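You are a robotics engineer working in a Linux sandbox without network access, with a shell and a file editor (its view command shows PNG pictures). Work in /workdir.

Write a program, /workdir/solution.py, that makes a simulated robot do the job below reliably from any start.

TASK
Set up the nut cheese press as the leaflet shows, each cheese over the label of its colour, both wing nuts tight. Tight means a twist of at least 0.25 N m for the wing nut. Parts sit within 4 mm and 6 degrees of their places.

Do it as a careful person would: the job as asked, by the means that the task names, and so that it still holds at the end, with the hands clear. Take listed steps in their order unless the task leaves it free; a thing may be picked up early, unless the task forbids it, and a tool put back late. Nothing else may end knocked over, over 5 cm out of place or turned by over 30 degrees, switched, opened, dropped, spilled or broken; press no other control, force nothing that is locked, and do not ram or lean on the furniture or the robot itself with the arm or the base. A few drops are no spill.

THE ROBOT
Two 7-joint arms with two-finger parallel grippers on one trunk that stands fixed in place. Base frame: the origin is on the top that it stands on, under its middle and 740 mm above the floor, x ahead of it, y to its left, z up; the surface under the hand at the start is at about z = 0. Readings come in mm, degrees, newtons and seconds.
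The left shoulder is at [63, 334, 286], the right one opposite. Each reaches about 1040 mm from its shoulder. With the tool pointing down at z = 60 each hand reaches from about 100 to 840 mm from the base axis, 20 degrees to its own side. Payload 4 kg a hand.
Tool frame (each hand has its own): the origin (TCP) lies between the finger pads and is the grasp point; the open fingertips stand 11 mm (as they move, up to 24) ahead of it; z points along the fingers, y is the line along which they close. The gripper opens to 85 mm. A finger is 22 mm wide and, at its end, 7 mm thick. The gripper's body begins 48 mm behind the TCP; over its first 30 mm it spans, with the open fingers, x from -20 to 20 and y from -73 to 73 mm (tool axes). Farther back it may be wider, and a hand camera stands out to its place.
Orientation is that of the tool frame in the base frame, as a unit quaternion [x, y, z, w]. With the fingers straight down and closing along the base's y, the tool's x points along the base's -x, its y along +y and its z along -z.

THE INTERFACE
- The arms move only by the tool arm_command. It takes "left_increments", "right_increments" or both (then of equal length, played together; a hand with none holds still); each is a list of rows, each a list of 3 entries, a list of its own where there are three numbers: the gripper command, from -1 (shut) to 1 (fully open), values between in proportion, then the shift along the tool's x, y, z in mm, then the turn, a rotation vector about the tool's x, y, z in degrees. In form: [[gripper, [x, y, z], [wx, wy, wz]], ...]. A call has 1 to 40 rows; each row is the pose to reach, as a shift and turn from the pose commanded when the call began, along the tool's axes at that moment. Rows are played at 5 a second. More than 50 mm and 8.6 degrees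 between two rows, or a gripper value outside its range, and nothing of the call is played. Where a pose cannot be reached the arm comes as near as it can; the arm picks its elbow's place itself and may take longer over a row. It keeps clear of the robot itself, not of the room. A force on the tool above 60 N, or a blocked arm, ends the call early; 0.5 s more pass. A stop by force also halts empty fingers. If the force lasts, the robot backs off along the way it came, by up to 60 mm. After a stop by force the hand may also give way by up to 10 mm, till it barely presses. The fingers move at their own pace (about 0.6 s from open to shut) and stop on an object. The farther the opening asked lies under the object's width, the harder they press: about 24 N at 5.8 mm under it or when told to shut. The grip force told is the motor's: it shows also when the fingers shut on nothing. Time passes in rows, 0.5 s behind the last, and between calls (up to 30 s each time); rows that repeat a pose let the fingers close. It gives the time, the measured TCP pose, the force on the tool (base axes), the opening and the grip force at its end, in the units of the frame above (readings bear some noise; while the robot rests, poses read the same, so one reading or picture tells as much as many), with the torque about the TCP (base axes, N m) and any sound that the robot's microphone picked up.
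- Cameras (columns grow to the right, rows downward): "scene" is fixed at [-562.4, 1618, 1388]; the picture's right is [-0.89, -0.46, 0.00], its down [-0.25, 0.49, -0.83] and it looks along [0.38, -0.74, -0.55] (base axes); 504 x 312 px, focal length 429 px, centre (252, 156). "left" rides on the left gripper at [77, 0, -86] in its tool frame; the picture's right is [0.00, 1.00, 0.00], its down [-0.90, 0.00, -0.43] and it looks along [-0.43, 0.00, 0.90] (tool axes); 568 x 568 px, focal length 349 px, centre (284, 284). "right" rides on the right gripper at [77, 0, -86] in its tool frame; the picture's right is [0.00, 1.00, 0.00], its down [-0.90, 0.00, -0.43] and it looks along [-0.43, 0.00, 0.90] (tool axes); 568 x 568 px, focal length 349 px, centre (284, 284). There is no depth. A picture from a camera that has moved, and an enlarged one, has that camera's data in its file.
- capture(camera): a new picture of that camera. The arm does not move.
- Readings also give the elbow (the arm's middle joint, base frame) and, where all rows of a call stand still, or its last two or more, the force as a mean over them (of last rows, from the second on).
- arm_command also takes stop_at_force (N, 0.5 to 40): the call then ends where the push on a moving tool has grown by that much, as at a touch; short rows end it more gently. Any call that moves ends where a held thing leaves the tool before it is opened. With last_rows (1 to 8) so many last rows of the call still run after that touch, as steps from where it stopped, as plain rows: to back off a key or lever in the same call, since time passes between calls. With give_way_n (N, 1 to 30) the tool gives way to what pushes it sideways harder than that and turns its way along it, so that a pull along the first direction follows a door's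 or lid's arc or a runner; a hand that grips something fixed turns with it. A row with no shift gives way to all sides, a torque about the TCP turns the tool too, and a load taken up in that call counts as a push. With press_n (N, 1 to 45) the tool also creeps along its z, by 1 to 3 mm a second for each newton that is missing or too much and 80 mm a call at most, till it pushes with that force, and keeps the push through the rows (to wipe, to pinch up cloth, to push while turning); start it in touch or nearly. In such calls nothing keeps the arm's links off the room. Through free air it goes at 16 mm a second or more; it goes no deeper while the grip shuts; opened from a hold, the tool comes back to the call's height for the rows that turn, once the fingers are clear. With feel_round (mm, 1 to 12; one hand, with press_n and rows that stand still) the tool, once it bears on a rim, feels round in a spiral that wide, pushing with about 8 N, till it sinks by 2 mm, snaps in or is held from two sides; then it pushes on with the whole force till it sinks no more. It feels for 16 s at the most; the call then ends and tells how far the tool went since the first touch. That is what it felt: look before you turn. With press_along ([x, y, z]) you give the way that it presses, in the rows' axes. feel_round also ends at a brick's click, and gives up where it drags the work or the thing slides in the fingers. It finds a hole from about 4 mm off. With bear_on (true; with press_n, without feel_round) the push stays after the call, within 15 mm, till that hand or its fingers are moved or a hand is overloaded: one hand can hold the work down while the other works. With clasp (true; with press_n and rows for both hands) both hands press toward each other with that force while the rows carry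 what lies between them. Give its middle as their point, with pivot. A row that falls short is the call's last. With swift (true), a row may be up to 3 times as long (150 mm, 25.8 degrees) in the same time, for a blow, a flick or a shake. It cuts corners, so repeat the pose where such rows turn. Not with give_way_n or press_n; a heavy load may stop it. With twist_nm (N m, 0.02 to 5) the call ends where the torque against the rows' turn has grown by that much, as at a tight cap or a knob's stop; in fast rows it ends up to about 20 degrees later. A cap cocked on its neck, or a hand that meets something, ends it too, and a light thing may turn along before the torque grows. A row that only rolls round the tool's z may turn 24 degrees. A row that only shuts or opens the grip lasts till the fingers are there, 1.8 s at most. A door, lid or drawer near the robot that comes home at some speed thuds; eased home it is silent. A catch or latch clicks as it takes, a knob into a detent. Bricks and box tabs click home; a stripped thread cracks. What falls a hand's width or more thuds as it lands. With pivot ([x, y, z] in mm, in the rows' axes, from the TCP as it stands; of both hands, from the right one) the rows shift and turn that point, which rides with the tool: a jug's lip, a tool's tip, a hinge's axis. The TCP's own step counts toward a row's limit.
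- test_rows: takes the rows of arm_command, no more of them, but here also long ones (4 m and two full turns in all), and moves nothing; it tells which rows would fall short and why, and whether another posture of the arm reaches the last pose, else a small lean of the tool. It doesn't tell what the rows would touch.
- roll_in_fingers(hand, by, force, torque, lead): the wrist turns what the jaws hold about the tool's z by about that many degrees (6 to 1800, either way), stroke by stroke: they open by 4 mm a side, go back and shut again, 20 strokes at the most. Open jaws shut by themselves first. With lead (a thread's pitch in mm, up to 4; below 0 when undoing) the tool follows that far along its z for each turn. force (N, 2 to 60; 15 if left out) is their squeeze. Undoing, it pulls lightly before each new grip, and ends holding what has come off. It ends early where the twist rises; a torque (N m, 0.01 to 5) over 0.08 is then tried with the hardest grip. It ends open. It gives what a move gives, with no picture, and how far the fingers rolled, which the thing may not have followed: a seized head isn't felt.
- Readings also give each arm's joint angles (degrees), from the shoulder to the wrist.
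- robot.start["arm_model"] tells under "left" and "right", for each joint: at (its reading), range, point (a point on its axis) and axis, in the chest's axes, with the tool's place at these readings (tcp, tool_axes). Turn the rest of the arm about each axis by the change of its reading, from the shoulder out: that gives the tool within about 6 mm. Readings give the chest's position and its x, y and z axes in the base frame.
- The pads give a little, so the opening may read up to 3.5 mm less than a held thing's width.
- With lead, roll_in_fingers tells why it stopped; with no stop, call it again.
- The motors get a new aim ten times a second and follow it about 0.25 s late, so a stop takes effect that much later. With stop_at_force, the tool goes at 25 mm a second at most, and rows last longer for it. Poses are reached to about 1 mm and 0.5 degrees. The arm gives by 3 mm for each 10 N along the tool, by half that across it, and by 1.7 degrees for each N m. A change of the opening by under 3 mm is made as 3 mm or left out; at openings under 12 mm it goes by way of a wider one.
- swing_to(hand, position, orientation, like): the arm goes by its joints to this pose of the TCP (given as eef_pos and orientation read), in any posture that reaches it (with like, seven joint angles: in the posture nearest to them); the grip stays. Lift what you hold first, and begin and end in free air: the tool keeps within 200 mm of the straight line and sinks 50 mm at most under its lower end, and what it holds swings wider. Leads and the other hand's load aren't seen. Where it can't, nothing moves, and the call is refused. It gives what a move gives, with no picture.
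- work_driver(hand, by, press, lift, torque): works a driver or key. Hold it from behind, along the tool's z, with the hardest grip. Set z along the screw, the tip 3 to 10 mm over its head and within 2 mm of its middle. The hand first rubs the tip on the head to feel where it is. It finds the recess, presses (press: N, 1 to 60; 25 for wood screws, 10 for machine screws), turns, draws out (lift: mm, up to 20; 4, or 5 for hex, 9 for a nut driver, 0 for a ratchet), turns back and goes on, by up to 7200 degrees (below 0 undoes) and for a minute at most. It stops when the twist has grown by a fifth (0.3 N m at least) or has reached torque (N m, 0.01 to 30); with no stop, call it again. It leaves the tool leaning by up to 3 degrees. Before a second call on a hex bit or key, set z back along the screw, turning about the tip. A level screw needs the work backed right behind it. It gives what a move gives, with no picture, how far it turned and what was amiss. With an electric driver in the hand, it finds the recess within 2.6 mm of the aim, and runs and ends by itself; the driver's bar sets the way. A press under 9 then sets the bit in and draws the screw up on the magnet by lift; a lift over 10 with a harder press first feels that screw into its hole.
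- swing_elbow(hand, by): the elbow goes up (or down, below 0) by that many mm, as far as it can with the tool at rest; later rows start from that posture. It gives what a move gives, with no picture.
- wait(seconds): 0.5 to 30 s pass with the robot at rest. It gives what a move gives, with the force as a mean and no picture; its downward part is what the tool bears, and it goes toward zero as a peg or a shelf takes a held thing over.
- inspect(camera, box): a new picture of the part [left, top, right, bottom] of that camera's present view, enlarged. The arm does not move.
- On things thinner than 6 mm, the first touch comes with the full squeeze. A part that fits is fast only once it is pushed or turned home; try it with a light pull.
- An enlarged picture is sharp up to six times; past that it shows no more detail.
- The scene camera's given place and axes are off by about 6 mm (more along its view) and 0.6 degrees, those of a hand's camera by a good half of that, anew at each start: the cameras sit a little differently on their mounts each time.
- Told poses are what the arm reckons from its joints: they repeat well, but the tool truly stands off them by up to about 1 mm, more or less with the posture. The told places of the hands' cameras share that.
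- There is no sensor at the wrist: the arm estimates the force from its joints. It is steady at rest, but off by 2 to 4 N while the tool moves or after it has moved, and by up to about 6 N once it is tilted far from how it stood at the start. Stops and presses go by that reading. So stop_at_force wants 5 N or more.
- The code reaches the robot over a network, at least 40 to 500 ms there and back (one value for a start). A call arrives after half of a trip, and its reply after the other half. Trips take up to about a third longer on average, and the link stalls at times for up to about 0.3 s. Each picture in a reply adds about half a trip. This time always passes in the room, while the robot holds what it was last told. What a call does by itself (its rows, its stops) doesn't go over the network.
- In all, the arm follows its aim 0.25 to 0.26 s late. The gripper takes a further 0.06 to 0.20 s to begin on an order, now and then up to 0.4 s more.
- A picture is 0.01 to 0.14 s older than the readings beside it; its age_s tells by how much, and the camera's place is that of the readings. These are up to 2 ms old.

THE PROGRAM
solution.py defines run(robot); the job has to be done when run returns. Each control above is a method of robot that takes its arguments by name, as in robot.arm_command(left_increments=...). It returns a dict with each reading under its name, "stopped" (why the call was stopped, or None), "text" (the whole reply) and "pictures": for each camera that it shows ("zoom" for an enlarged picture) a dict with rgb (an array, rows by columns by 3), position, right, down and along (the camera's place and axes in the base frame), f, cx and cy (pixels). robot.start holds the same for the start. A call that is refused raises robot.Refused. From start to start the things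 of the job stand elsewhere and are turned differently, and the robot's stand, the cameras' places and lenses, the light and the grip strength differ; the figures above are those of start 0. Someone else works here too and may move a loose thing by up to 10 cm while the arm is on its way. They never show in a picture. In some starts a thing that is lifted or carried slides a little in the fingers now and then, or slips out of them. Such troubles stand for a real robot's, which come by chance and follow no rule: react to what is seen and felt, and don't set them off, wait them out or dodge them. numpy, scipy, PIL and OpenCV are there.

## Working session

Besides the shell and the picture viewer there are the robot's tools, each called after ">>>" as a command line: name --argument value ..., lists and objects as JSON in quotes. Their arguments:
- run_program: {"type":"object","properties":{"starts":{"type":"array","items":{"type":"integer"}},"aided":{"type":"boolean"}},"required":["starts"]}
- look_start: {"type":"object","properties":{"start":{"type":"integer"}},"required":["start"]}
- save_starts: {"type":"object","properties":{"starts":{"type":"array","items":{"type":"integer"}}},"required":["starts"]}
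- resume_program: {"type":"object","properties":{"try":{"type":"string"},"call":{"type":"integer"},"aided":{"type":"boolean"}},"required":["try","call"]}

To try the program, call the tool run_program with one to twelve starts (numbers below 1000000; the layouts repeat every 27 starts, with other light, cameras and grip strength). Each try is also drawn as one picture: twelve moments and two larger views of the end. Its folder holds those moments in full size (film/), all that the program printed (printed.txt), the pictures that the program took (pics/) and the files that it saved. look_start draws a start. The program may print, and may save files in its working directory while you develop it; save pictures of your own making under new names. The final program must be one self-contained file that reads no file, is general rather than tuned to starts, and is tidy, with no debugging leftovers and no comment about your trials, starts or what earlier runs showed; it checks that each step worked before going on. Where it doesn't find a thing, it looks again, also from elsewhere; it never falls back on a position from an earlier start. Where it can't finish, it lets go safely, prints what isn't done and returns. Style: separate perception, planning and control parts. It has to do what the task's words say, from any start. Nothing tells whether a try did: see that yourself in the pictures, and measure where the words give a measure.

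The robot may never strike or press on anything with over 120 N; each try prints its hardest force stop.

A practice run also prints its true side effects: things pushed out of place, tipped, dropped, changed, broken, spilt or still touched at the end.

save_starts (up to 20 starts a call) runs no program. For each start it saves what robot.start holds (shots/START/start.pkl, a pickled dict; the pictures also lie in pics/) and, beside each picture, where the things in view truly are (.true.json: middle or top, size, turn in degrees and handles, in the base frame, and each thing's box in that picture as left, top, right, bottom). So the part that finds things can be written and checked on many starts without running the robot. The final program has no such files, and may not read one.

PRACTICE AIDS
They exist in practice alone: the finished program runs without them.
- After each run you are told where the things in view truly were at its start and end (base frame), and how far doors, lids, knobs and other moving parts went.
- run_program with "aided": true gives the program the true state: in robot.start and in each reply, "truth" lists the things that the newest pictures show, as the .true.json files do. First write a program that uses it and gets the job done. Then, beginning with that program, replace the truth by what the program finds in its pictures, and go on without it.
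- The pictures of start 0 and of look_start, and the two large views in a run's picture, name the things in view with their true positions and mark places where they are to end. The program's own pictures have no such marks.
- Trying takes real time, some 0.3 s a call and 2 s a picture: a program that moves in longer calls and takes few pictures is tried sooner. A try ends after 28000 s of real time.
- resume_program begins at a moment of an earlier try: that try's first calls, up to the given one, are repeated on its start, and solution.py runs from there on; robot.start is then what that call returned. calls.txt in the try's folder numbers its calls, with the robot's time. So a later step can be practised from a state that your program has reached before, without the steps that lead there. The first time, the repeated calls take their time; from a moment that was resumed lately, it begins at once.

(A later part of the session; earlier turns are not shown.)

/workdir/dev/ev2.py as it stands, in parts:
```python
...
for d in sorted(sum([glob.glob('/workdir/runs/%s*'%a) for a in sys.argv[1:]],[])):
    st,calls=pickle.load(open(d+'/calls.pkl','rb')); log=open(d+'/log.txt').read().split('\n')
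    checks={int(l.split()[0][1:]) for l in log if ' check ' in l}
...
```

>>> run_program --starts '[39,40,41,42,43,44,45,46,47,48,49,50]' --aided true

```text
start 39: the program ran to its end; ended at 190 s after 58 calls; force stops 0; side effects: none; picture: runs/014_start39/film.png
truly, at the start (base frame, mm): press slab middle [361.0, -12.0, 78.0], turned -88.0 degrees; drip pan middle [450.0, 302.0, 13.0], turned -89.0 degrees; drain plate middle [358.0, 385.0, 11.0], turned -89.0 degrees; cheese mould middle [271.0, 383.0, 28.0], turned -89.0 degrees; paprika nut cheese middle [270.0, -320.0, 16.0], turned -90.0 degrees; press plunger middle [348.0, -235.0, 24.0], turned -90.0 degrees; drain plate middle [360.0, 300.0, 11.0], turned -89.0 degrees; cheese mould middle [273.0, 298.0, 28.0], turned -89.0 degrees; plain nut cheese middle [270.0, -405.0, 16.0], turned -90.0 degrees; press plunger middle [348.0, -320.0, 24.0], turned -90.0 degrees; drain plate middle [362.0, 215.0, 11.0], turned -89.0 degrees; cheese mould middle [275.0, 213.0, 28.0], turned -89.0 degrees; herb nut cheese middle [270.0, -235.0, 16.0], turned -90.0 degrees; press plunger middle [348.0, -405.0, 24.0], turned -90.0 degrees; press bar middle [480.0, -320.0, 24.0], turned -90.0 degrees; press spring middle [456.0, 47.0, 15.0], turned 155.0 degrees
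truly, at the end (base frame, mm): press slab middle [361.0, -12.0, 78.0], turned -88.0 degrees; drip pan middle [450.0, 302.0, 13.0], turned -89.0 degrees; drain plate middle [358.0, 385.0, 11.0], turned -89.0 degrees; cheese mould middle [271.0, 383.0, 28.0], turned -89.0 degrees; paprika nut cheese middle [270.0, -320.0, 16.0], turned -90.0 degrees; press plunger middle [348.0, -235.0, 24.0], turned -90.0 degrees; drain plate middle [360.0, 300.0, 11.0], turned -89.0 degrees; cheese mould middle [273.0, 298.0, 28.0], turned -89.0 degrees; plain nut cheese middle [270.0, -405.0, 16.0], turned -90.0 degrees; press plunger middle [348.0, -320.0, 24.0], turned -90.0 degrees; drain plate middle [362.0, 215.0, 11.0], turned -89.0 degrees; cheese mould middle [275.0, 213.0, 28.0], turned -89.0 degrees; herb nut cheese middle [270.0, -235.0, 16.0], turned -90.0 degrees; press plunger middle [348.0, -405.0, 24.0], turned -90.0 degrees; press bar middle [480.0, -320.0, 24.0], turned -90.0 degrees; press spring middle [456.0, 47.0, 15.0], turned 155.0 degrees
The press is set up, with both wing nuts tight.

start 40: the program ran to its end; ended at 212 s after 58 calls; force stops 0; side effects: none; picture: runs/014_start40/film.png
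truly, at the start (base frame, mm): press slab middle [356.0, -16.0, 78.0], turned -88.0 degrees; drip pan middle [442.0, 285.0, 13.0], turned -92.0 degrees; drain plate middle [355.0, 374.0, 11.0], turned -92.0 degrees; cheese mould middle [268.0, 377.0, 28.0], turned -92.0 degrees; paprika nut cheese middle [270.0, -320.0, 16.0], turned -90.0 degrees; press plunger middle [348.0, -235.0, 24.0], turned -90.0 degrees; drain plate middle [352.0, 289.0, 11.0], turned -92.0 degrees; cheese mould middle [265.0, 292.0, 28.0], turned -92.0 degrees; plain nut cheese middle [270.0, -405.0, 16.0], turned -90.0 degrees; press plunger middle [348.0, -320.0, 24.0], turned -90.0 degrees; drain plate middle [348.0, 204.0, 11.0], turned -92.0 degrees; cheese mould middle [261.0, 207.0, 28.0], turned -92.0 degrees; herb nut cheese middle [270.0, -235.0, 16.0], turned -90.0 degrees; press plunger middle [348.0, -405.0, 24.0], turned -90.0 degrees; press bar middle [466.0, -357.0, 24.0], turned 88.0 degrees; press spring middle [418.0, -215.0, 19.0], turned -90.0 degrees
truly, at the end (base frame, mm): press slab middle [356.0, -16.0, 78.0], turned -88.0 degrees; drip pan middle [442.0, 285.0, 13.0], turned -92.0 degrees; drain plate middle [355.0, 374.0, 11.0], turned -92.0 degrees; cheese mould middle [268.0, 377.0, 28.0], turned -92.0 degrees; paprika nut cheese middle [270.0, -320.0, 16.0], turned -90.0 degrees; press plunger middle [348.0, -235.0, 24.0], turned -90.0 degrees; drain plate middle [352.0, 289.0, 11.0], turned -92.0 degrees; cheese mould middle [265.0, 292.0, 28.0], turned -92.0 degrees; plain nut cheese middle [270.0, -405.0, 16.0], turned -90.0 degrees; press plunger middle [348.0, -320.0, 24.0], turned -90.0 degrees; drain plate middle [348.0, 204.0, 11.0], turned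 -92.0 degrees; cheese mould middle [261.0, 207.0, 28.0], turned -92.0 degrees; herb nut cheese middle [270.0, -235.0, 16.0], turned -90.0 degrees; press plunger middle [348.0, -405.0, 24.0], turned -90.0 degrees; press bar middle [466.0, -357.0, 24.0], turned 88.0 degrees; press spring middle [281.0, 44.0, 8.0], turned 24.0 degrees
Trying again: stopped in row 22 (right hand): the held thing left the tool; the commanded pose is now the measured one
The press is set up, with both wing nuts tight.

start 41: the program ran to its end; ended at 191 s after 69 calls; force stops 0; side effects: none; picture: runs/014_start41/film.png
truly, at the start (base frame, mm): press slab middle [345.0, -20.0, 78.0], turned -90.0 degrees; drip pan middle [453.0, 299.0, 13.0], turned -89.0 degrees; drain plate middle [361.0, 383.0, 11.0], turned -89.0 degrees; cheese mould middle [274.0, 381.0, 28.0], turned -89.0 degrees; paprika nut cheese middle [270.0, -320.0, 16.0], turned -90.0 degrees; press plunger middle [348.0, -235.0, 24.0], turned -90.0 degrees; drain plate middle [363.0, 298.0, 11.0], turned -89.0 degrees; cheese mould middle [276.0, 296.0, 28.0], turned -89.0 degrees; plain nut cheese middle [270.0, -405.0, 16.0], turned -90.0 degrees; press plunger middle [348.0, -320.0, 24.0], turned -90.0 degrees; drain plate middle [365.0, 213.0, 11.0], turned -89.0 degrees; cheese mould middle [278.0, 211.0, 28.0], turned -89.0 degrees; herb nut cheese middle [270.0, -235.0, 16.0], turned -90.0 degrees; press plunger middle [348.0, -405.0, 24.0], turned -90.0 degrees; press bar middle [480.0, -320.0, 24.0], turned -90.0 degrees; press spring middle [461.0, -43.0, 15.0], turned 132.0 degrees
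truly, at the end (base frame, mm): press slab middle [345.0, -20.0, 78.0], turned -90.0 degrees; drip pan middle [453.0, 299.0, 13.0], turned -89.0 degrees; drain plate middle [361.0, 383.0, 11.0], turned -89.0 degrees; cheese mould middle [274.0, 381.0, 28.0], turned -89.0 degrees; paprika nut cheese middle [270.0, -320.0, 16.0], turned -90.0 degrees; press plunger middle [348.0, -235.0, 24.0], turned -90.0 degrees; drain plate middle [363.0, 298.0, 11.0], turned -89.0 degrees; cheese mould middle [276.0, 296.0, 28.0], turned -89.0 degrees; plain nut cheese middle [270.0, -405.0, 16.0], turned -90.0 degrees; press plunger middle [348.0, -320.0, 24.0], turned -90.0 degrees; drain plate middle [365.0, 213.0, 11.0], turned -89.0 degrees; cheese mould middle [278.0, 211.0, 28.0], turned -89.0 degrees; herb nut cheese middle [270.0, -235.0, 16.0], turned -90.0 degrees; press plunger middle [348.0, -405.0, 24.0], turned -90.0 degrees; press bar middle [480.0, -320.0, 24.0], turned -90.0 degrees; press spring middle [461.0, -43.0, 15.0], turned 132.0 degrees
Trying again: drill
The press is set up, with both wing nuts tight.

start 42: the program ran to its end; ended at 327 s after 104 calls; force stops 0; side effects: none; picture: runs/014_start42/film.png
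truly, at the start (base frame, mm): press slab middle [345.0, -20.0, 78.0], turned -90.0 degrees; drip pan middle [455.0, 280.0, 13.0], turned -90.0 degrees; drain plate middle [365.0, 365.0, 11.0], turned -90.0 degrees; cheese mould middle [278.0, 365.0, 28.0], turned -90.0 degrees; paprika nut cheese middle [270.0, -320.0, 16.0], turned -90.0 degrees; press plunger middle [348.0, -235.0, 24.0], turned -90.0 degrees; drain plate middle [365.0, 280.0, 11.0], turned -90.0 degrees; cheese mould middle [278.0, 280.0, 28.0], turned -90.0 degrees; plain nut cheese middle [270.0, -405.0, 16.0], turned -90.0 degrees; press plunger middle [348.0, -320.0, 24.0], turned -90.0 degrees; drain plate middle [365.0, 195.0, 11.0], turned -90.0 degrees; cheese mould middle [278.0, 195.0, 28.0], turned -90.0 degrees; herb nut cheese middle [270.0, -235.0, 16.0], turned -90.0 degrees; press plunger middle [348.0, -405.0, 24.0], turned -90.0 degrees; press bar middle [480.0, -320.0, 24.0], turned -90.0 degrees; press spring middle [433.0, -94.0, 15.0], turned 101.0 degrees
truly, at the end (base frame, mm): press slab middle [345.0, -20.0, 78.0], turned -90.0 degrees; drip pan middle [455.0, 280.0, 13.0], turned -90.0 degrees; drain plate middle [365.0, 365.0, 11.0], turned -90.0 degrees; cheese mould middle [234.0, 76.0, 24.0], turned -8.0 degrees; paprika nut cheese middle [270.0, -320.0, 16.0], turned -90.0 degrees; press plunger middle [348.0, -235.0, 24.0], turned -90.0 degrees; drain plate middle [365.0, 280.0, 11.0], turned -90.0 degrees; cheese mould middle [278.0, 280.0, 28.0], turned -90.0 degrees; plain nut cheese middle [270.0, -405.0, 16.0], turned -90.0 degrees; press plunger middle [348.0, -320.0, 24.0], turned -90.0 degrees; drain plate middle [365.0, 195.0, 11.0], turned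 -90.0 degrees; cheese mould middle [278.0, 195.0, 28.0], turned -90.0 degrees; herb nut cheese middle [270.0, -235.0, 16.0], turned -90.0 degrees; press plunger middle [348.0, -405.0, 24.0], turned -90.0 degrees; press bar middle [480.0, -320.0, 24.0], turned -90.0 degrees; press spring middle [433.0, -94.0, 15.0], turned 101.0 degrees
The press is set up, with both wing nuts tight.

start 43: the program ran to its end; ended at 266 s after 72 calls; force stops 0; side effects: none; picture: runs/014_start43/film.png
truly, at the start (base frame, mm): press slab middle [375.0, -20.0, 78.0], turned -90.0 degrees; drip pan middle [450.0, 322.0, 13.0], turned -89.0 degrees; drain plate middle [359.0, 406.0, 11.0], turned -89.0 degrees; cheese mould middle [272.0, 404.0, 28.0], turned -89.0 degrees; paprika nut cheese middle [270.0, -320.0, 16.0], turned -90.0 degrees; press plunger middle [348.0, -235.0, 24.0], turned -90.0 degrees; drain plate middle [360.0, 321.0, 11.0], turned -89.0 degrees; cheese mould middle [273.0, 319.0, 28.0], turned -89.0 degrees; plain nut cheese middle [270.0, -405.0, 16.0], turned -90.0 degrees; press plunger middle [348.0, -320.0, 24.0], turned -90.0 degrees; drain plate middle [361.0, 236.0, 11.0], turned -89.0 degrees; cheese mould middle [274.0, 234.0, 28.0], turned -89.0 degrees; herb nut cheese middle [270.0, -235.0, 16.0], turned -90.0 degrees; press plunger middle [348.0, -405.0, 24.0], turned -90.0 degrees; press bar middle [481.0, -287.0, 24.0], turned -96.0 degrees; press spring middle [490.0, 93.0, 15.0], turned -150.0 degrees
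truly, at the end (base frame, mm): press slab middle [375.0, -20.0, 78.0], turned -90.0 degrees; drip pan middle [450.0, 322.0, 13.0], turned -89.0 degrees; drain plate middle [359.0, 406.0, 11.0], turned -89.0 degrees; cheese mould middle [272.0, 404.0, 28.0], turned -89.0 degrees; paprika nut cheese middle [270.0, -320.0, 16.0], turned -90.0 degrees; press plunger middle [348.0, -235.0, 24.0], turned -90.0 degrees; drain plate middle [360.0, 321.0, 11.0], turned -89.0 degrees; cheese mould middle [273.0, 319.0, 28.0], turned -89.0 degrees; plain nut cheese middle [270.0, -405.0, 16.0], turned -90.0 degrees; press plunger middle [348.0, -320.0, 24.0], turned -90.0 degrees; drain plate middle [361.0, 236.0, 11.0], turned -89.0 degrees; cheese mould middle [274.0, 234.0, 28.0], turned -89.0 degrees; herb nut cheese middle [270.0, -235.0, 16.0], turned -90.0 degrees; press plunger middle [348.0, -405.0, 24.0], turned -90.0 degrees; press bar middle [481.0, -287.0, 24.0], turned -96.0 degrees; press spring middle [490.0, 93.0, 15.0], turned -150.0 degrees
Trying again: I cannot make out the spring in the fingers
The press is set up, with both wing nuts tight.

start 44: the program ran to its end; ended at 194 s after 57 calls; force stops 0; side effects: none; picture: runs/014_start44/film.png
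truly, at the start (base frame, mm): press slab middle [345.0, -20.0, 78.0], turned -90.0 degrees; drip pan middle [443.0, 289.0, 13.0], turned -88.0 degrees; drain plate middle [350.0, 370.0, 11.0], turned -88.0 degrees; cheese mould middle [263.0, 367.0, 28.0], turned -88.0 degrees; paprika nut cheese middle [267.0, -326.0, 16.0], turned -90.0 degrees; press plunger middle [345.0, -241.0, 24.0], turned -90.0 degrees; drain plate middle [353.0, 285.0, 11.0], turned -88.0 degrees; cheese mould middle [266.0, 282.0, 28.0], turned -88.0 degrees; plain nut cheese middle [266.0, -411.0, 16.0], turned -90.0 degrees; press plunger middle [345.0, -326.0, 24.0], turned -90.0 degrees; drain plate middle [356.0, 201.0, 11.0], turned -88.0 degrees; cheese mould middle [270.0, 197.0, 28.0], turned -88.0 degrees; herb nut cheese middle [267.0, -241.0, 16.0], turned -90.0 degrees; press plunger middle [344.0, -411.0, 24.0], turned -90.0 degrees; press bar middle [477.0, -327.0, 24.0], turned -90.0 degrees; press spring middle [456.0, -31.0, 15.0], turned 44.0 degrees
truly, at the end (base frame, mm): press slab middle [345.0, -20.0, 78.0], turned -90.0 degrees; drip pan middle [443.0, 289.0, 13.0], turned -88.0 degrees; drain plate middle [350.0, 370.0, 11.0], turned -88.0 degrees; cheese mould middle [263.0, 367.0, 28.0], turned -88.0 degrees; paprika nut cheese middle [267.0, -326.0, 16.0], turned -90.0 degrees; press plunger middle [345.0, -241.0, 24.0], turned -90.0 degrees; drain plate middle [353.0, 285.0, 11.0], turned -88.0 degrees; cheese mould middle [266.0, 282.0, 28.0], turned -88.0 degrees; plain nut cheese middle [266.0, -411.0, 16.0], turned -90.0 degrees; press plunger middle [345.0, -326.0, 24.0], turned -90.0 degrees; drain plate middle [356.0, 201.0, 11.0], turned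 -88.0 degrees; cheese mould middle [270.0, 197.0, 28.0], turned -88.0 degrees; herb nut cheese middle [267.0, -241.0, 16.0], turned -90.0 degrees; press plunger middle [344.0, -411.0, 24.0], turned -90.0 degrees; press bar middle [477.0, -327.0, 24.0], turned -90.0 degrees; press spring middle [425.0, -116.0, 15.0], turned -179.0 degrees
The press is set up, with both wing nuts tight.

start 45: the program ran to its end; ended at 357 s after 103 calls; force stops 0; side effects: none; picture: runs/014_start45/film.png
truly, at the start (base frame, mm): press slab middle [351.0, -15.0, 78.0], turned -92.0 degrees; drip pan middle [446.0, 305.0, 13.0], turned -87.0 degrees; drain plate middle [351.0, 384.0, 11.0], turned -87.0 degrees; cheese mould middle [265.0, 379.0, 28.0], turned -87.0 degrees; paprika nut cheese middle [270.0, -320.0, 16.0], turned -90.0 degrees; press plunger middle [348.0, -235.0, 24.0], turned -90.0 degrees; drain plate middle [357.0, 300.0, 11.0], turned -87.0 degrees; cheese mould middle [270.0, 294.0, 28.0], turned -87.0 degrees; plain nut cheese middle [270.0, -405.0, 16.0], turned -90.0 degrees; press plunger middle [348.0, -320.0, 24.0], turned -90.0 degrees; drain plate middle [362.0, 215.0, 11.0], turned -87.0 degrees; cheese mould middle [275.0, 210.0, 28.0], turned -87.0 degrees; herb nut cheese middle [270.0, -235.0, 16.0], turned -90.0 degrees; press plunger middle [348.0, -405.0, 24.0], turned -90.0 degrees; press bar middle [478.0, -253.0, 24.0], turned 88.0 degrees; press spring middle [443.0, -80.0, 15.0], turned 174.0 degrees
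truly, at the end (base frame, mm): press slab middle [351.0, -15.0, 78.0], turned -92.0 degrees; drip pan middle [446.0, 305.0, 13.0], turned -87.0 degrees; drain plate middle [351.0, 384.0, 11.0], turned -87.0 degrees; cheese mould middle [265.0, 379.0, 28.0], turned -87.0 degrees; paprika nut cheese middle [270.0, -320.0, 16.0], turned -90.0 degrees; press plunger middle [348.0, -235.0, 24.0], turned -90.0 degrees; drain plate middle [357.0, 300.0, 11.0], turned -87.0 degrees; cheese mould middle [270.0, 294.0, 28.0], turned -87.0 degrees; plain nut cheese middle [270.0, -405.0, 16.0], turned -90.0 degrees; press plunger middle [348.0, -320.0, 24.0], turned -90.0 degrees; drain plate middle [362.0, 215.0, 11.0], turned -87.0 degrees; cheese mould middle [455.0, 0.0, 24.0], turned 119.0 degrees; herb nut cheese middle [270.0, -235.0, 16.0], turned -90.0 degrees; press plunger middle [348.0, -405.0, 24.0], turned -90.0 degrees; press bar middle [478.0, -253.0, 24.0], turned 88.0 degrees; press spring middle [443.0, -80.0, 15.0], turned 174.0 degrees
The press is set up, with both wing nuts tight.

start 46: the program ran to its end; ended at 260 s after 78 calls; force stops 0; side effects: none; picture: runs/014_start46/film.png
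truly, at the start (base frame, mm): press slab middle [380.0, -14.0, 78.0], turned -87.0 degrees; drip pan middle [438.0, 322.0, 13.0], turned -88.0 degrees; drain plate middle [345.0, 405.0, 11.0], turned -88.0 degrees; cheese mould middle [258.0, 402.0, 28.0], turned -88.0 degrees; paprika nut cheese middle [270.0, -320.0, 16.0], turned -90.0 degrees; press plunger middle [348.0, -235.0, 24.0], turned -90.0 degrees; drain plate middle [348.0, 320.0, 11.0], turned -88.0 degrees; cheese mould middle [261.0, 317.0, 28.0], turned -88.0 degrees; plain nut cheese middle [270.0, -405.0, 16.0], turned -90.0 degrees; press plunger middle [348.0, -320.0, 24.0], turned -90.0 degrees; drain plate middle [350.0, 235.0, 11.0], turned -88.0 degrees; cheese mould middle [263.0, 232.0, 28.0], turned -88.0 degrees; herb nut cheese middle [270.0, -235.0, 16.0], turned -90.0 degrees; press plunger middle [348.0, -405.0, 24.0], turned -90.0 degrees; press bar middle [488.0, -468.0, 20.0], turned 74.0 degrees; press spring middle [503.0, -77.0, 15.0], turned 9.0 degrees
truly, at the end (base frame, mm): press slab middle [380.0, -14.0, 78.0], turned -87.0 degrees; drip pan middle [438.0, 322.0, 13.0], turned -88.0 degrees; drain plate middle [345.0, 405.0, 11.0], turned -88.0 degrees; cheese mould middle [258.0, 402.0, 28.0], turned -88.0 degrees; paprika nut cheese middle [270.0, -320.0, 16.0], turned -90.0 degrees; press plunger middle [348.0, -235.0, 24.0], turned -90.0 degrees; drain plate middle [348.0, 320.0, 11.0], turned -88.0 degrees; cheese mould middle [261.0, 317.0, 28.0], turned -88.0 degrees; plain nut cheese middle [270.0, -405.0, 16.0], turned -90.0 degrees; press plunger middle [348.0, -320.0, 24.0], turned -90.0 degrees; drain plate middle [350.0, 235.0, 11.0], turned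 -88.0 degrees; cheese mould middle [263.0, 232.0, 28.0], turned -88.0 degrees; herb nut cheese middle [270.0, -235.0, 16.0], turned -90.0 degrees; press plunger middle [348.0, -405.0, 24.0], turned -90.0 degrees; press bar middle [488.0, -468.0, 20.0], turned 74.0 degrees; press spring middle [503.0, -77.0, 15.0], turned 9.0 degrees
Trying again: the spring is not where it was
The press is set up, with both wing nuts tight.

start 47: the program ran to its end; ended at 154 s after 59 calls; force stops 0; side effects: none; picture: runs/014_start47/film.png
truly, at the start (base frame, mm): press slab middle [357.0, -9.0, 78.0], turned -88.0 degrees; drip pan middle [432.0, 296.0, 13.0], turned -88.0 degrees; drain plate middle [339.0, 378.0, 11.0], turned -88.0 degrees; cheese mould middle [252.0, 374.0, 28.0], turned -88.0 degrees; paprika nut cheese middle [270.0, -320.0, 16.0], turned -90.0 degrees; press plunger middle [348.0, -235.0, 24.0], turned -90.0 degrees; drain plate middle [342.0, 293.0, 11.0], turned -88.0 degrees; cheese mould middle [255.0, 289.0, 28.0], turned -88.0 degrees; plain nut cheese middle [270.0, -405.0, 16.0], turned -90.0 degrees; press plunger middle [348.0, -320.0, 24.0], turned -90.0 degrees; drain plate middle [345.0, 208.0, 11.0], turned -88.0 degrees; cheese mould middle [258.0, 205.0, 28.0], turned -88.0 degrees; herb nut cheese middle [270.0, -235.0, 16.0], turned -90.0 degrees; press plunger middle [348.0, -405.0, 24.0], turned -90.0 degrees; press bar middle [541.0, -369.0, 8.0], turned 88.0 degrees; press spring middle [500.0, 2.0, 15.0], turned 113.0 degrees
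truly, at the end (base frame, mm): press slab middle [357.0, -9.0, 78.0], turned -88.0 degrees; drip pan middle [432.0, 296.0, 13.0], turned -88.0 degrees; drain plate middle [339.0, 378.0, 11.0], turned -88.0 degrees; cheese mould middle [252.0, 374.0, 28.0], turned -88.0 degrees; paprika nut cheese middle [270.0, -320.0, 16.0], turned -90.0 degrees; press plunger middle [348.0, -235.0, 24.0], turned -90.0 degrees; drain plate middle [342.0, 293.0, 11.0], turned -88.0 degrees; cheese mould middle [255.0, 289.0, 28.0], turned -88.0 degrees; plain nut cheese middle [270.0, -405.0, 16.0], turned -90.0 degrees; press plunger middle [348.0, -320.0, 24.0], turned -90.0 degrees; drain plate middle [345.0, 208.0, 11.0], turned -88.0 degrees; cheese mould middle [258.0, 205.0, 28.0], turned -88.0 degrees; herb nut cheese middle [270.0, -235.0, 16.0], turned -90.0 degrees; press plunger middle [348.0, -405.0, 24.0], turned -90.0 degrees; press bar middle [541.0, -369.0, 8.0], turned 88.0 degrees; wing nut middle [418.0, -338.0, 15.0], turned -90.0 degrees
Not done, as row 1 steps farther than a row can; nothing moved (parts not in place: drip pan, drain plate, drain plate, drain plate, mould, mould, mould, bar, plunger, plunger, plunger, cheese, cheese, cheese, spring, spring, wing nut, wing nut; wing nuts not tight: 2)

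start 48: the program ran to its end; ended at 363 s after 103 calls; force stops 0; side effects: none; picture: runs/014_start48/film.png
truly, at the start (base frame, mm): press slab middle [392.0, -21.0, 78.0], turned -79.0 degrees; drip pan middle [449.0, 287.0, 13.0], turned -88.0 degrees; drain plate middle [357.0, 369.0, 11.0], turned -88.0 degrees; cheese mould middle [270.0, 367.0, 28.0], turned -88.0 degrees; paprika nut cheese middle [270.0, -320.0, 16.0], turned -90.0 degrees; press plunger middle [348.0, -235.0, 24.0], turned -90.0 degrees; drain plate middle [359.0, 284.0, 11.0], turned -88.0 degrees; cheese mould middle [272.0, 282.0, 28.0], turned -88.0 degrees; plain nut cheese middle [270.0, -405.0, 16.0], turned -90.0 degrees; press plunger middle [348.0, -320.0, 24.0], turned -90.0 degrees; drain plate middle [361.0, 199.0, 11.0], turned -88.0 degrees; cheese mould middle [275.0, 197.0, 28.0], turned -88.0 degrees; herb nut cheese middle [270.0, -235.0, 16.0], turned -90.0 degrees; press plunger middle [348.0, -405.0, 24.0], turned -90.0 degrees; press bar middle [480.0, -320.0, 24.0], turned -90.0 degrees; press spring middle [505.0, -65.0, 15.0], turned 79.0 degrees
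truly, at the end (base frame, mm): press slab middle [392.0, -21.0, 78.0], turned -79.0 degrees; drip pan middle [449.0, 287.0, 13.0], turned -88.0 degrees; drain plate middle [357.0, 369.0, 11.0], turned -88.0 degrees; cheese mould middle [270.0, 367.0, 28.0], turned -88.0 degrees; paprika nut cheese middle [270.0, -320.0, 16.0], turned -90.0 degrees; press plunger middle [348.0, -235.0, 24.0], turned -90.0 degrees; drain plate middle [359.0, 284.0, 11.0], turned -88.0 degrees; cheese mould middle [272.0, 282.0, 28.0], turned -88.0 degrees; plain nut cheese middle [270.0, -405.0, 16.0], turned -90.0 degrees; press plunger middle [348.0, -320.0, 24.0], turned -90.0 degrees; drain plate middle [361.0, 199.0, 11.0], turned -88.0 degrees; cheese mould middle [294.0, -106.0, 24.0], turned 174.0 degrees; herb nut cheese middle [270.0, -235.0, 16.0], turned -90.0 degrees; press plunger middle [348.0, -405.0, 24.0], turned -90.0 degrees; press bar middle [480.0, -320.0, 24.0], turned -90.0 degrees; press spring middle [505.0, -65.0, 15.0], turned 79.0 degrees
The press is set up, with both wing nuts tight.

start 49: the program ran to its end; ended at 305 s after 99 calls; force stops 0; side effects: none; picture: runs/014_start49/film.png
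truly, at the start (base frame, mm): press slab middle [370.0, -16.0, 78.0], turned -94.0 degrees; drip pan middle [451.0, 296.0, 13.0], turned -90.0 degrees; drain plate middle [361.0, 380.0, 11.0], turned -90.0 degrees; cheese mould middle [274.0, 380.0, 28.0], turned -90.0 degrees; paprika nut cheese middle [270.0, -320.0, 16.0], turned -90.0 degrees; press plunger middle [348.0, -235.0, 24.0], turned -90.0 degrees; drain plate middle [361.0, 295.0, 11.0], turned -90.0 degrees; cheese mould middle [274.0, 295.0, 28.0], turned -90.0 degrees; plain nut cheese middle [270.0, -405.0, 16.0], turned -90.0 degrees; press plunger middle [348.0, -320.0, 24.0], turned -90.0 degrees; drain plate middle [362.0, 210.0, 11.0], turned -90.0 degrees; cheese mould middle [275.0, 210.0, 28.0], turned -90.0 degrees; herb nut cheese middle [270.0, -235.0, 16.0], turned -90.0 degrees; press plunger middle [348.0, -405.0, 24.0], turned -90.0 degrees; press bar middle [493.0, -363.0, 24.0], turned 95.0 degrees; press spring middle [466.0, 37.0, 15.0], turned 103.0 degrees
truly, at the end (base frame, mm): press slab middle [370.0, -16.0, 78.0], turned -94.0 degrees; drip pan middle [451.0, 296.0, 13.0], turned -90.0 degrees; drain plate middle [361.0, 380.0, 11.0], turned -90.0 degrees; cheese mould middle [274.0, 380.0, 28.0], turned -90.0 degrees; paprika nut cheese middle [270.0, -320.0, 16.0], turned -90.0 degrees; press plunger middle [348.0, -235.0, 24.0], turned -90.0 degrees; drain plate middle [361.0, 295.0, 11.0], turned -90.0 degrees; cheese mould middle [197.0, 6.0, 24.0], turned -92.0 degrees; plain nut cheese middle [270.0, -405.0, 16.0], turned -90.0 degrees; press plunger middle [348.0, -320.0, 24.0], turned -90.0 degrees; drain plate middle [362.0, 210.0, 11.0], turned -90.0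 degrees; cheese mould middle [275.0, 210.0, 28.0], turned -90.0 degrees; herb nut cheese middle [270.0, -235.0, 16.0], turned -90.0 degrees; press plunger middle [348.0, -405.0, 24.0], turned -90.0 degrees; press bar middle [493.0, -363.0, 24.0], turned 95.0 degrees; press spring middle [452.0, -494.0, 15.0], turned -173.0 degrees
The press is set up, with both wing nuts tight.

start 50: the program ran to its end; ended at 347 s after 100 calls; force stops 0; side effects: none; picture: runs/014_start50/film.png
truly, at the start (base frame, mm): press slab middle [381.0, -14.0, 78.0], turned -95.0 degrees; drip pan middle [455.0, 280.0, 13.0], turned -90.0 degrees; drain plate middle [365.0, 365.0, 11.0], turned -90.0 degrees; cheese mould middle [278.0, 365.0, 28.0], turned -90.0 degrees; paprika nut cheese middle [266.0, -321.0, 16.0], turned -91.0 degrees; press plunger middle [345.0, -237.0, 24.0], turned -91.0 degrees; drain plate middle [365.0, 280.0, 11.0], turned -90.0 degrees; cheese mould middle [278.0, 280.0, 28.0], turned -90.0 degrees; plain nut cheese middle [265.0, -405.0, 16.0], turned -91.0 degrees; press plunger middle [344.0, -322.0, 24.0], turned -91.0 degrees; drain plate middle [365.0, 195.0, 11.0], turned -90.0 degrees; herb nut cheese middle [267.0, -236.0, 16.0], turned -91.0 degrees; press plunger middle [343.0, -407.0, 24.0], turned -91.0 degrees; press bar middle [476.0, -323.0, 24.0], turned -91.0 degrees; press spring middle [492.0, -114.0, 15.0], turned 120.0 degrees; press spring middle [415.0, -273.0, 19.0], turned -91.0 degrees
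truly, at the end (base frame, mm): press slab middle [381.0, -14.0, 78.0], turned -95.0 degrees; drip pan middle [455.0, 280.0, 13.0], turned -90.0 degrees; drain plate middle [365.0, 365.0, 11.0], turned -90.0 degrees; cheese mould middle [278.0, 365.0, 28.0], turned -90.0 degrees; paprika nut cheese middle [266.0, -321.0, 16.0], turned -91.0 degrees; press plunger middle [345.0, -237.0, 24.0], turned -91.0 degrees; drain plate middle [365.0, 280.0, 11.0], turned -90.0 degrees; cheese mould middle [278.0, 280.0, 28.0], turned -90.0 degrees; plain nut cheese middle [265.0, -405.0, 16.0], turned -91.0 degrees; press plunger middle [344.0, -322.0, 24.0], turned -91.0 degrees; drain plate middle [365.0, 195.0, 11.0], turned -90.0 degrees; cheese mould middle [286.0, 174.0, 28.0], turned -89.0 degrees; herb nut cheese middle [267.0, -236.0, 16.0], turned -91.0 degrees; press plunger middle [343.0, -407.0, 24.0], turned -91.0 degrees; press bar middle [476.0, -323.0, 24.0], turned -91.0 degrees; press spring middle [294.0, 40.0, 15.0], turned -22.0 degrees
Trying again: the spring is not where it was
The press is set up, with both wing nuts tight.
```

```bash
cd /workdir; ls runs | tail -15; grep -H "DRILL\|MISHAP" runs/014_start*/log.txt | cut -c1-220 | sed 's#runs/014_##; s#/log.txt##'
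```

```text
013_start36
013_start37
013_start38
014_start39
014_start40
014_start41
014_start42
014_start43
014_start44
014_start45
014_start46
014_start47
014_start48
014_start49
014_start50
start39:#18 ===== DRILL spring
start39:#29 DRILL state spring [ 274.81 -138.88   13.2 ] 0.00 | err [-1.2 -0.9 -1.8] tilt 0
start39:#29 ===== DRILL wing nut
start39:#41 DRILL state wing nut [ 411.36 -253.38   14.77] 0.00 
start39:#41 ===== DRILL cheese
start39:#41 DRILL not laid
start39:#41 ===== DRILL wing nut
start39:#55 DRILL state wing nut [483.21 102.36  10.77] 0.00 
start40:#19 ===== DRILL spring
start40:#30 DRILL state spring [275.26 -50.38  11.29] 105.13 | err [-1.7  0.6  3.3] tilt 90
start40:#38 MISHAP stopped in row 22 (right hand): the held thing left the tool; the commanded pose is now the measured one
start40:#43 DRILL state spring [281.03  44.09   7.85] 90.00 | err [ 0.   0.1 -0.2] tilt 90
start40:#43 DRILL no room
start40:#43 ===== DRILL wing nut
start40:#56 DRILL state wing nut [449.78  10.95  10.77] 0.00 
start40:#56 ===== DRILL plunger
start40:#56 DRILL not laid
start40:#56 ===== DRILL wing nut
start40:#56 DRILL not laid
start41:#18 ===== DRILL spring
start41:#29 DRILL state spring [ 334.43 -513.16   10.24] 105.01 | err [-126.6 -470.2   -4.8] tilt 0
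start41:#46 DRILL state spring [ 462.59 -499.32   14.66] 0.39 | err [   1.6 -456.3   -0.3] tilt 0
start41:#46 ===== DRILL wing nut
start41:#52 DRILL failed stopped in row 5 (right hand): the held thing left the tool; the commanded pose is now the measured one
start41:#52 MISHAP drill
start41:#54 ===== DRILL plunger
start41:#54 DRILL not laid
start41:#54 ===== DRILL wing nut
start41:#67 DRILL state wing nut [444.8   13.56  10.77] 0.00 
start42:#18 ===== DRILL spring
start42:#30 DRILL state spring [500.26 -45.27   7.85] 90.00 | err [67.3 48.7 -7.2] tilt 0
start42:#48 DRILL state spring [448.86 -39.37  15.4 ] 0.50 | err [15.9 54.6  0.4] tilt 0
start42:#48 ===== DRILL wing nut
start42:#59 DRILL state wing nut [ 409.54 -263.26   14.77] 0.00 
start42:#59 ===== DRILL mould
start42:#74 DRILL state mould [459.31  79.32  25.16] 89.33 | err [-0.7  0.3 -0.8] tilt 90
start42:#88 DRILL state mould [233.86  75.8   23.56] 0.31 | err [-0.1 -0.2 -0.4] tilt 180
start42:#88 ===== DRILL wing nut
start42:#102 DRILL state wing nut [487.35  -3.93  10.77] 0.00 
start43:#18 ===== DRILL spring
start43:#29 DRILL state spring [ 411.13 -521.56    6.  ] 89.66 | err [ -78.9 -614.6   -9. ] tilt 0
start43:#35 MISHAP I cannot make out the spring in the fingers
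start43:#45 DRILL state spring [ 485.33 -498.68   14.63] 0.72 | err [  -4.7 -591.7   -0.4] tilt 0
start43:#45 ===== DRILL wing nut
start43:#58 DRILL state wing nut [482.92 -97.56  10.77] 0.00 
start43:#58 ===== DRILL cheese
start43:#58 DRILL not laid
start43:#58 ===== DRILL wing nut
start43:#70 DRILL state wing nut [479.29 -25.33  10.77] 0.00 
start44:#18 ===== DRILL spring
start44:#30 DRILL state spring [ 425.75 -116.45   13.2 ] 0.00 | err [ 0.8 -0.5 -1.8] tilt 0
start44:#30 ===== DRILL wing nut
start44:#44 DRILL state wing nut [442.6  -60.64  10.77] 0.00 
start44:#44 ===== DRILL cheese
start44:#44 DRILL not laid
start44:#44 ===== DRILL wing nut
start44:#55 DRILL state wing nut [ 227.74 -190.89   14.18] 74.13 
start44:#55 DRILL no room
start45:#18 ===== DRILL spring
start45:#30 DRILL state spring [ 346.34 -497.83    7.85] 90.00 | err [ -96.7 -417.8   -7.2] tilt 0
start45:#45 DRILL state spring [ 475.99 -499.99   13.2 ] 0.00 | err [  33.  -420.    -1.8] tilt 0
start45:#45 ===== DRILL wing nut
start45:#57 DRILL state wing nut [241.25 -59.79  10.77] 0.00 
start45:#57 ===== DRILL mould
start45:#74 DRILL state mould [237.21  14.49  25.07] 89.56 | err [-0.8  0.5 -0.9] tilt 90
start45:#88 DRILL state mould [454.16  -0.31  23.75] 0.00 | err [-0.8 -0.3 -0.2] tilt 0
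start45:#88 ===== DRILL wing nut
start45:#101 DRILL state wing nut [ 249.78 -138.     10.49] 2.59 
start46:#18 ===== DRILL spring
start46:#29 DRILL state spring [ 335.74 -529.97    9.19] 104.34 | err [-0.3  1.   1.2] tilt 90
start46:#31 MISHAP the spring is not where it was
start46:#37 DRILL state spring [ 334.99 -529.84    7.85] 90.00 | err [-1.   1.2 -0.2] tilt 90
start46:#51 DRILL state spring [ 462.28 -321.9    17.2 ] 0.00 | err [ -40.7 -244.9    2.2] tilt 0
start46:#51 ===== DRILL wing nut
start46:#64 DRILL state wing nut [ 286.96 -116.28   10.77] 0.00 | err [-0.   0.7 -0.2] tilt 0
start46:#64 ===== DRILL cheese
start46:#64 DRILL not laid
start46:#64 ===== DRILL wing nut
start46:#76 DRILL state wing nut [ 406.46 -332.14   14.77] 0.00 
start47:#18 ===== DRILL spring
start47:#29 DRILL state spring [ 469.78 -129.15    7.85] 90.00 | err [ -30.2 -131.1   -7.2] tilt 0
start47:#45 DRILL state spring [475.42 -65.15  13.2 ] 0.00 | err [-24.6 -67.1  -1.8] tilt 0
start47:#45 ===== DRILL wing nut
start48:#18 ===== DRILL spring
start48:#29 DRILL state spring [ 258.45 -130.94    6.77] 99.61 | err [-246.6  -65.9   -8.2] tilt 0
start48:#45 DRILL state spring [294.37 -20.33  13.2 ] 0.00 | err [-210.6   44.7   -1.8] tilt 0
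start48:#45 ===== DRILL wing nut
start48:#60 DRILL state wing nut [486.07 -12.35  10.77] 0.00 
start48:#60 ===== DRILL mould
start48:#74 DRILL state mould [235.51 -36.75  25.37] 90.24 | err [-0.5  0.3 -0.6] tilt 90
start48:#88 DRILL state mould [ 293.53 -105.81   23.52] 0.30 | err [-0.5  0.2 -0.5] tilt 180
start48:#88 ===== DRILL wing nut
start48:#101 DRILL state wing nut [ 414.78 -243.17   14.77] 0.00 
start49:#18 ===== DRILL spring
start49:#30 DRILL state spring [ 398.05 -494.41    7.9 ] 94.70 | err [ 0.1  1.6 -0.1] tilt 90
start49:#45 DRILL state spring [ 451.33 -493.64   13.2 ] 0.00 | err [-0.7  0.4 -1.8] tilt 180
start49:#45 ===== DRILL wing nut
start49:#56 DRILL state wing nut [ 265.98 -121.38   10.77] 0.00 | err [-0.   0.6 -0.2] tilt 0
start49:#56 ===== DRILL mould
start49:#70 DRILL state mould [208.84 -83.66  26.93] 90.00 | err [-0.2 -0.7  0.9] tilt 90
start49:#84 DRILL state mould [197.31   5.42  23.75] 0.00 | err [ 0.3 -0.6 -0.2] tilt 0
start49:#84 ===== DRILL wing nut
start49:#97 DRILL state wing nut [ 462.87 -118.94   10.77] 0.00 
start50:#19 ===== DRILL spring
start50:#30 DRILL state spring [207.94 -78.52   7.07] 79.95 | err [-284.1   35.5   -7.9] tilt 0
start50:#32 MISHAP the spring is not where it was
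start50:#38 DRILL state spring [258.23  -1.57   8.77] 82.43 | err [-0.8  0.4  0.8] tilt 90
start50:#54 DRILL state spring [293.35  40.08  15.26] 0.22 | err [-0.7  0.1  0.3] tilt 0
start50:#54 ===== DRILL wing nut
start50:#66 DRILL state wing nut [ 385.59 -176.36   21.33] 27.49 
start50:#66 ===== DRILL mould
start50:#85 DRILL state mould [284.98 174.57  28.72] 0.22 | err [-1.   0.6  0.7] tilt 0
start50:#85 ===== DRILL wing nut
start50:#98 DRILL state wing nut [284.16 -61.03  10.77] 0.00 
```

```bash
cd /workdir; cat dev/drill.py; cat dev/harness.py; wc -l dev/src/*.py
```

```text
# ---------------------------------------------------------------- drill: stand up parts that were laid on their side
def _lay(job, part, rng):
    arm = job.arm_for(part)
    spots = free_spots(job.scene.terrain(), part, 70)[:6]
    spots = [spots[k] for k in rng.permutation(len(spots))]
    if part.shape in (SPRING, NUT):
        if not job.take(arm, part, GRIPS[part.shape], spots): return False
        for spot in spots:
            for yaw in rng.uniform(0, 360, 12):
                pose = shifted(spot, rng.uniform(22, 35) * UP) @ rigid(turn=yaw * UP) @ rigid(turn=(0, rng.choice([-1, 1]) * (28 if part.shape is SPRING else 45), 0))
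                tool = pose @ arm.hold
                if within_reach(tool, arm.side, 6) and crowding(job.scene.terrain(part), apply(tool, hand_points(50))) < np.inf:
                    job.travel(arm, tool); arm.let_go(); return True
        job.set_aside(arm); return False
    lies = [spot @ rigid(turn=rng.uniform(0, 360) * UP) @ part.shape.rests[1] for spot in spots for _ in range(3)]
    if not job.take(arm, part, TIPPED_GRIPS[part.shape]._replace(ease=0), lies): return False
    job.set_aside(arm, lies); return True
def _drill(job):
    job.survey()
    rng = np.random.default_rng(int(abs(job.left.robot.start['left_eef_pos'][0] * 1000 + job.slab.pose[0, 3] * 10)))
    squat = [PLUNGER, CHEESE, MOULD]
    for shape, k in [(SPRING, 0), (NUT, 0), (squat[rng.integers(3)], rng.integers(3)), (NUT, 1)]:
        part = job.scene.all(shape)[k]
        log('===== DRILL', part.name)
        try:
            if not _lay(job, part, rng):
                log('DRILL not laid'); continue
            for _ in range(5):
                for n, (views, area) in zip(range(3), job.outlooks(part)):
                    if job.scene.seek(part, views, area): break
                else:
                    log('DRILL lost', truth_gap(part)); break
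                log('DRILL state', part.name, part.middle, lean_of(part.pose), truth_gap(part))
                if not tipped(part): break
                job.relocate = lambda *a: None
                ok = job.shift_aside(part)
                del job.relocate
                if not ok:
                    log('DRILL no room'); break
        except (Mishap, GiveUp) as e:
            log('DRILL failed', e); job.__dict__.pop('relocate', None); job.recover(Mishap('drill'))
Job.assemble = _drill


# ---------------------------------------------------------------- development harness
import pickle, time, traceback
np.set_printoptions(precision=2, suppress=True, linewidth=250)
_LOG = []; _CALLS = []; _T0 = time.time()
def _fmt(a):
    if isinstance(a, float): return '%.2f' % a
    if isinstance(a, (tuple, list)): return '(' + ' '.join(map(_fmt, a)) + ')'
    return str(a).replace('\n', '')
def log(*a):
    _LOG.append('#%d ' % len(_CALLS) + ' '.join(map(_fmt, a)))
    if ECHO: print(_LOG[-1])
ECHO = False
def log_move(arm, reply, n, guards):
    s = arm.side; p = np.array(reply[s + '_eef_pos'])
    pose = rigid(p, Rotation.from_quat(reply[s + '_orientation']).as_rotvec(degrees=True))
    log('   %s t=%.1f n=%d' % (s[0], reply['time_s'], n), stance_of(pose, s).round(1), 'e', p - arm.aim[:3, 3], turn_of(pose @ inverse(arm.aim)).round(1),
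        'w', reply[s + '_grip_width'], reply[s + '_gripper_force'], 'F', np.array(reply[s + '_force']), 'Tz', reply[s + '_ft_torque'][2],
        'sw %.0f q7 %.0f' % (swivel_of(np.array(reply[s + '_elbow']), pose, s), reply[s + '_joint angles'][6]), ' '.join(guards),
        *[l for l in reply['text'].split('\n') if l and not l.startswith(('time', 'left', 'right', 'chest', 'truth'))])
_TRUTH = []; _CAP = 1800
def truth_gap(thing):
    key = {'cheese': 'nut cheese', 'drip pan': 'pan'}.get(thing.name, thing.name)
    items = [t for t in _TRUTH if key in t['name']]
    if not items: return ''
    t = min(items, key=lambda t: np.linalg.norm(thing.middle - t['centre']))
    return '| err %s tilt %s' % ((thing.middle - t['centre']).round(1), t['tilt'])
_STATES = {}; _JOB = []
_job_init = Job.__init__
def _init(self, robot):
    _job_init(self, robot); _JOB[:] = [self]
Job.__init__ = _init
def _snapshot():
    job = _JOB[0]; sc = job.scene; names = {id(v): k for k, v in globals().items() if isinstance(v, Shape)}
    pack = lambda t: (t.name, names[id(t.shape)], t.pose.copy(), t.fit, t.tint)
    return dict(things=[pack(t) for t in sc.things], fixtures=[pack(t) for t in sc.fixtures], press=[sc.things.index(t) for t in sc.press], labels=job.labels,
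                arms={a.side: dict(mount=a.mount, aim=a.aim, pose=a.pose, opening=a.opening, width=a.width, hold=a.hold, grip=a.grip and tuple(a.grip), load=sc.things.index(a.load) if a.load else None) for a in (job.left, job.right)})
class _Recorder:
    def __init__(self, robot): self.robot, self.start, self.Refused = robot, robot.start, robot.Refused
    def __getattr__(self, name):
        def call(**kw):
            try: r = getattr(self.robot, name)(**kw)
            except self.Refused as e:
                _CALLS.append((name, kw, {'refused': str(e)})); raise
            if name == 'capture': _TRUTH[:] = r.get('truth') or []; _STATES[len(_CALLS) + 1] = _snapshot()
            keep = dict(r); keep['pictures'] = {k: {**v, 'rgb': cv2.imencode('.png', np.ascontiguousarray(v['rgb']))[1]} for k, v in (r.get('pictures') or {}).items()}
            _CALLS.append((name, kw, keep))
            if (r.get('time_s') or 0) > _CAP: raise RuntimeError('time cap')
            return r
        return call
_run = run
def run(robot):
    try: _run(_Recorder(robot))
    except Exception:
        log(traceback.format_exc()); print(traceback.format_exc()[-600:])
    log('real %.0f s' % (time.time() - _T0))
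    open('log.txt', 'w').write('\n'.join(_LOG) + '\n')
    pickle.dump(({k: v for k, v in robot.start.items() if k != 'pictures'}, _CALLS), open('calls.pkl', 'wb'))
    pickle.dump(_STATES, open('states.pkl', 'wb'))
   95 dev/src/1_geometry.py
  209 dev/src/2_shapes.py
  251 dev/src/3_perception.py
  324 dev/src/4_search.py
  283 dev/src/5_planning.py
  109 dev/src/6_control.py
  493 dev/src/7_job.py
 1764 total
```

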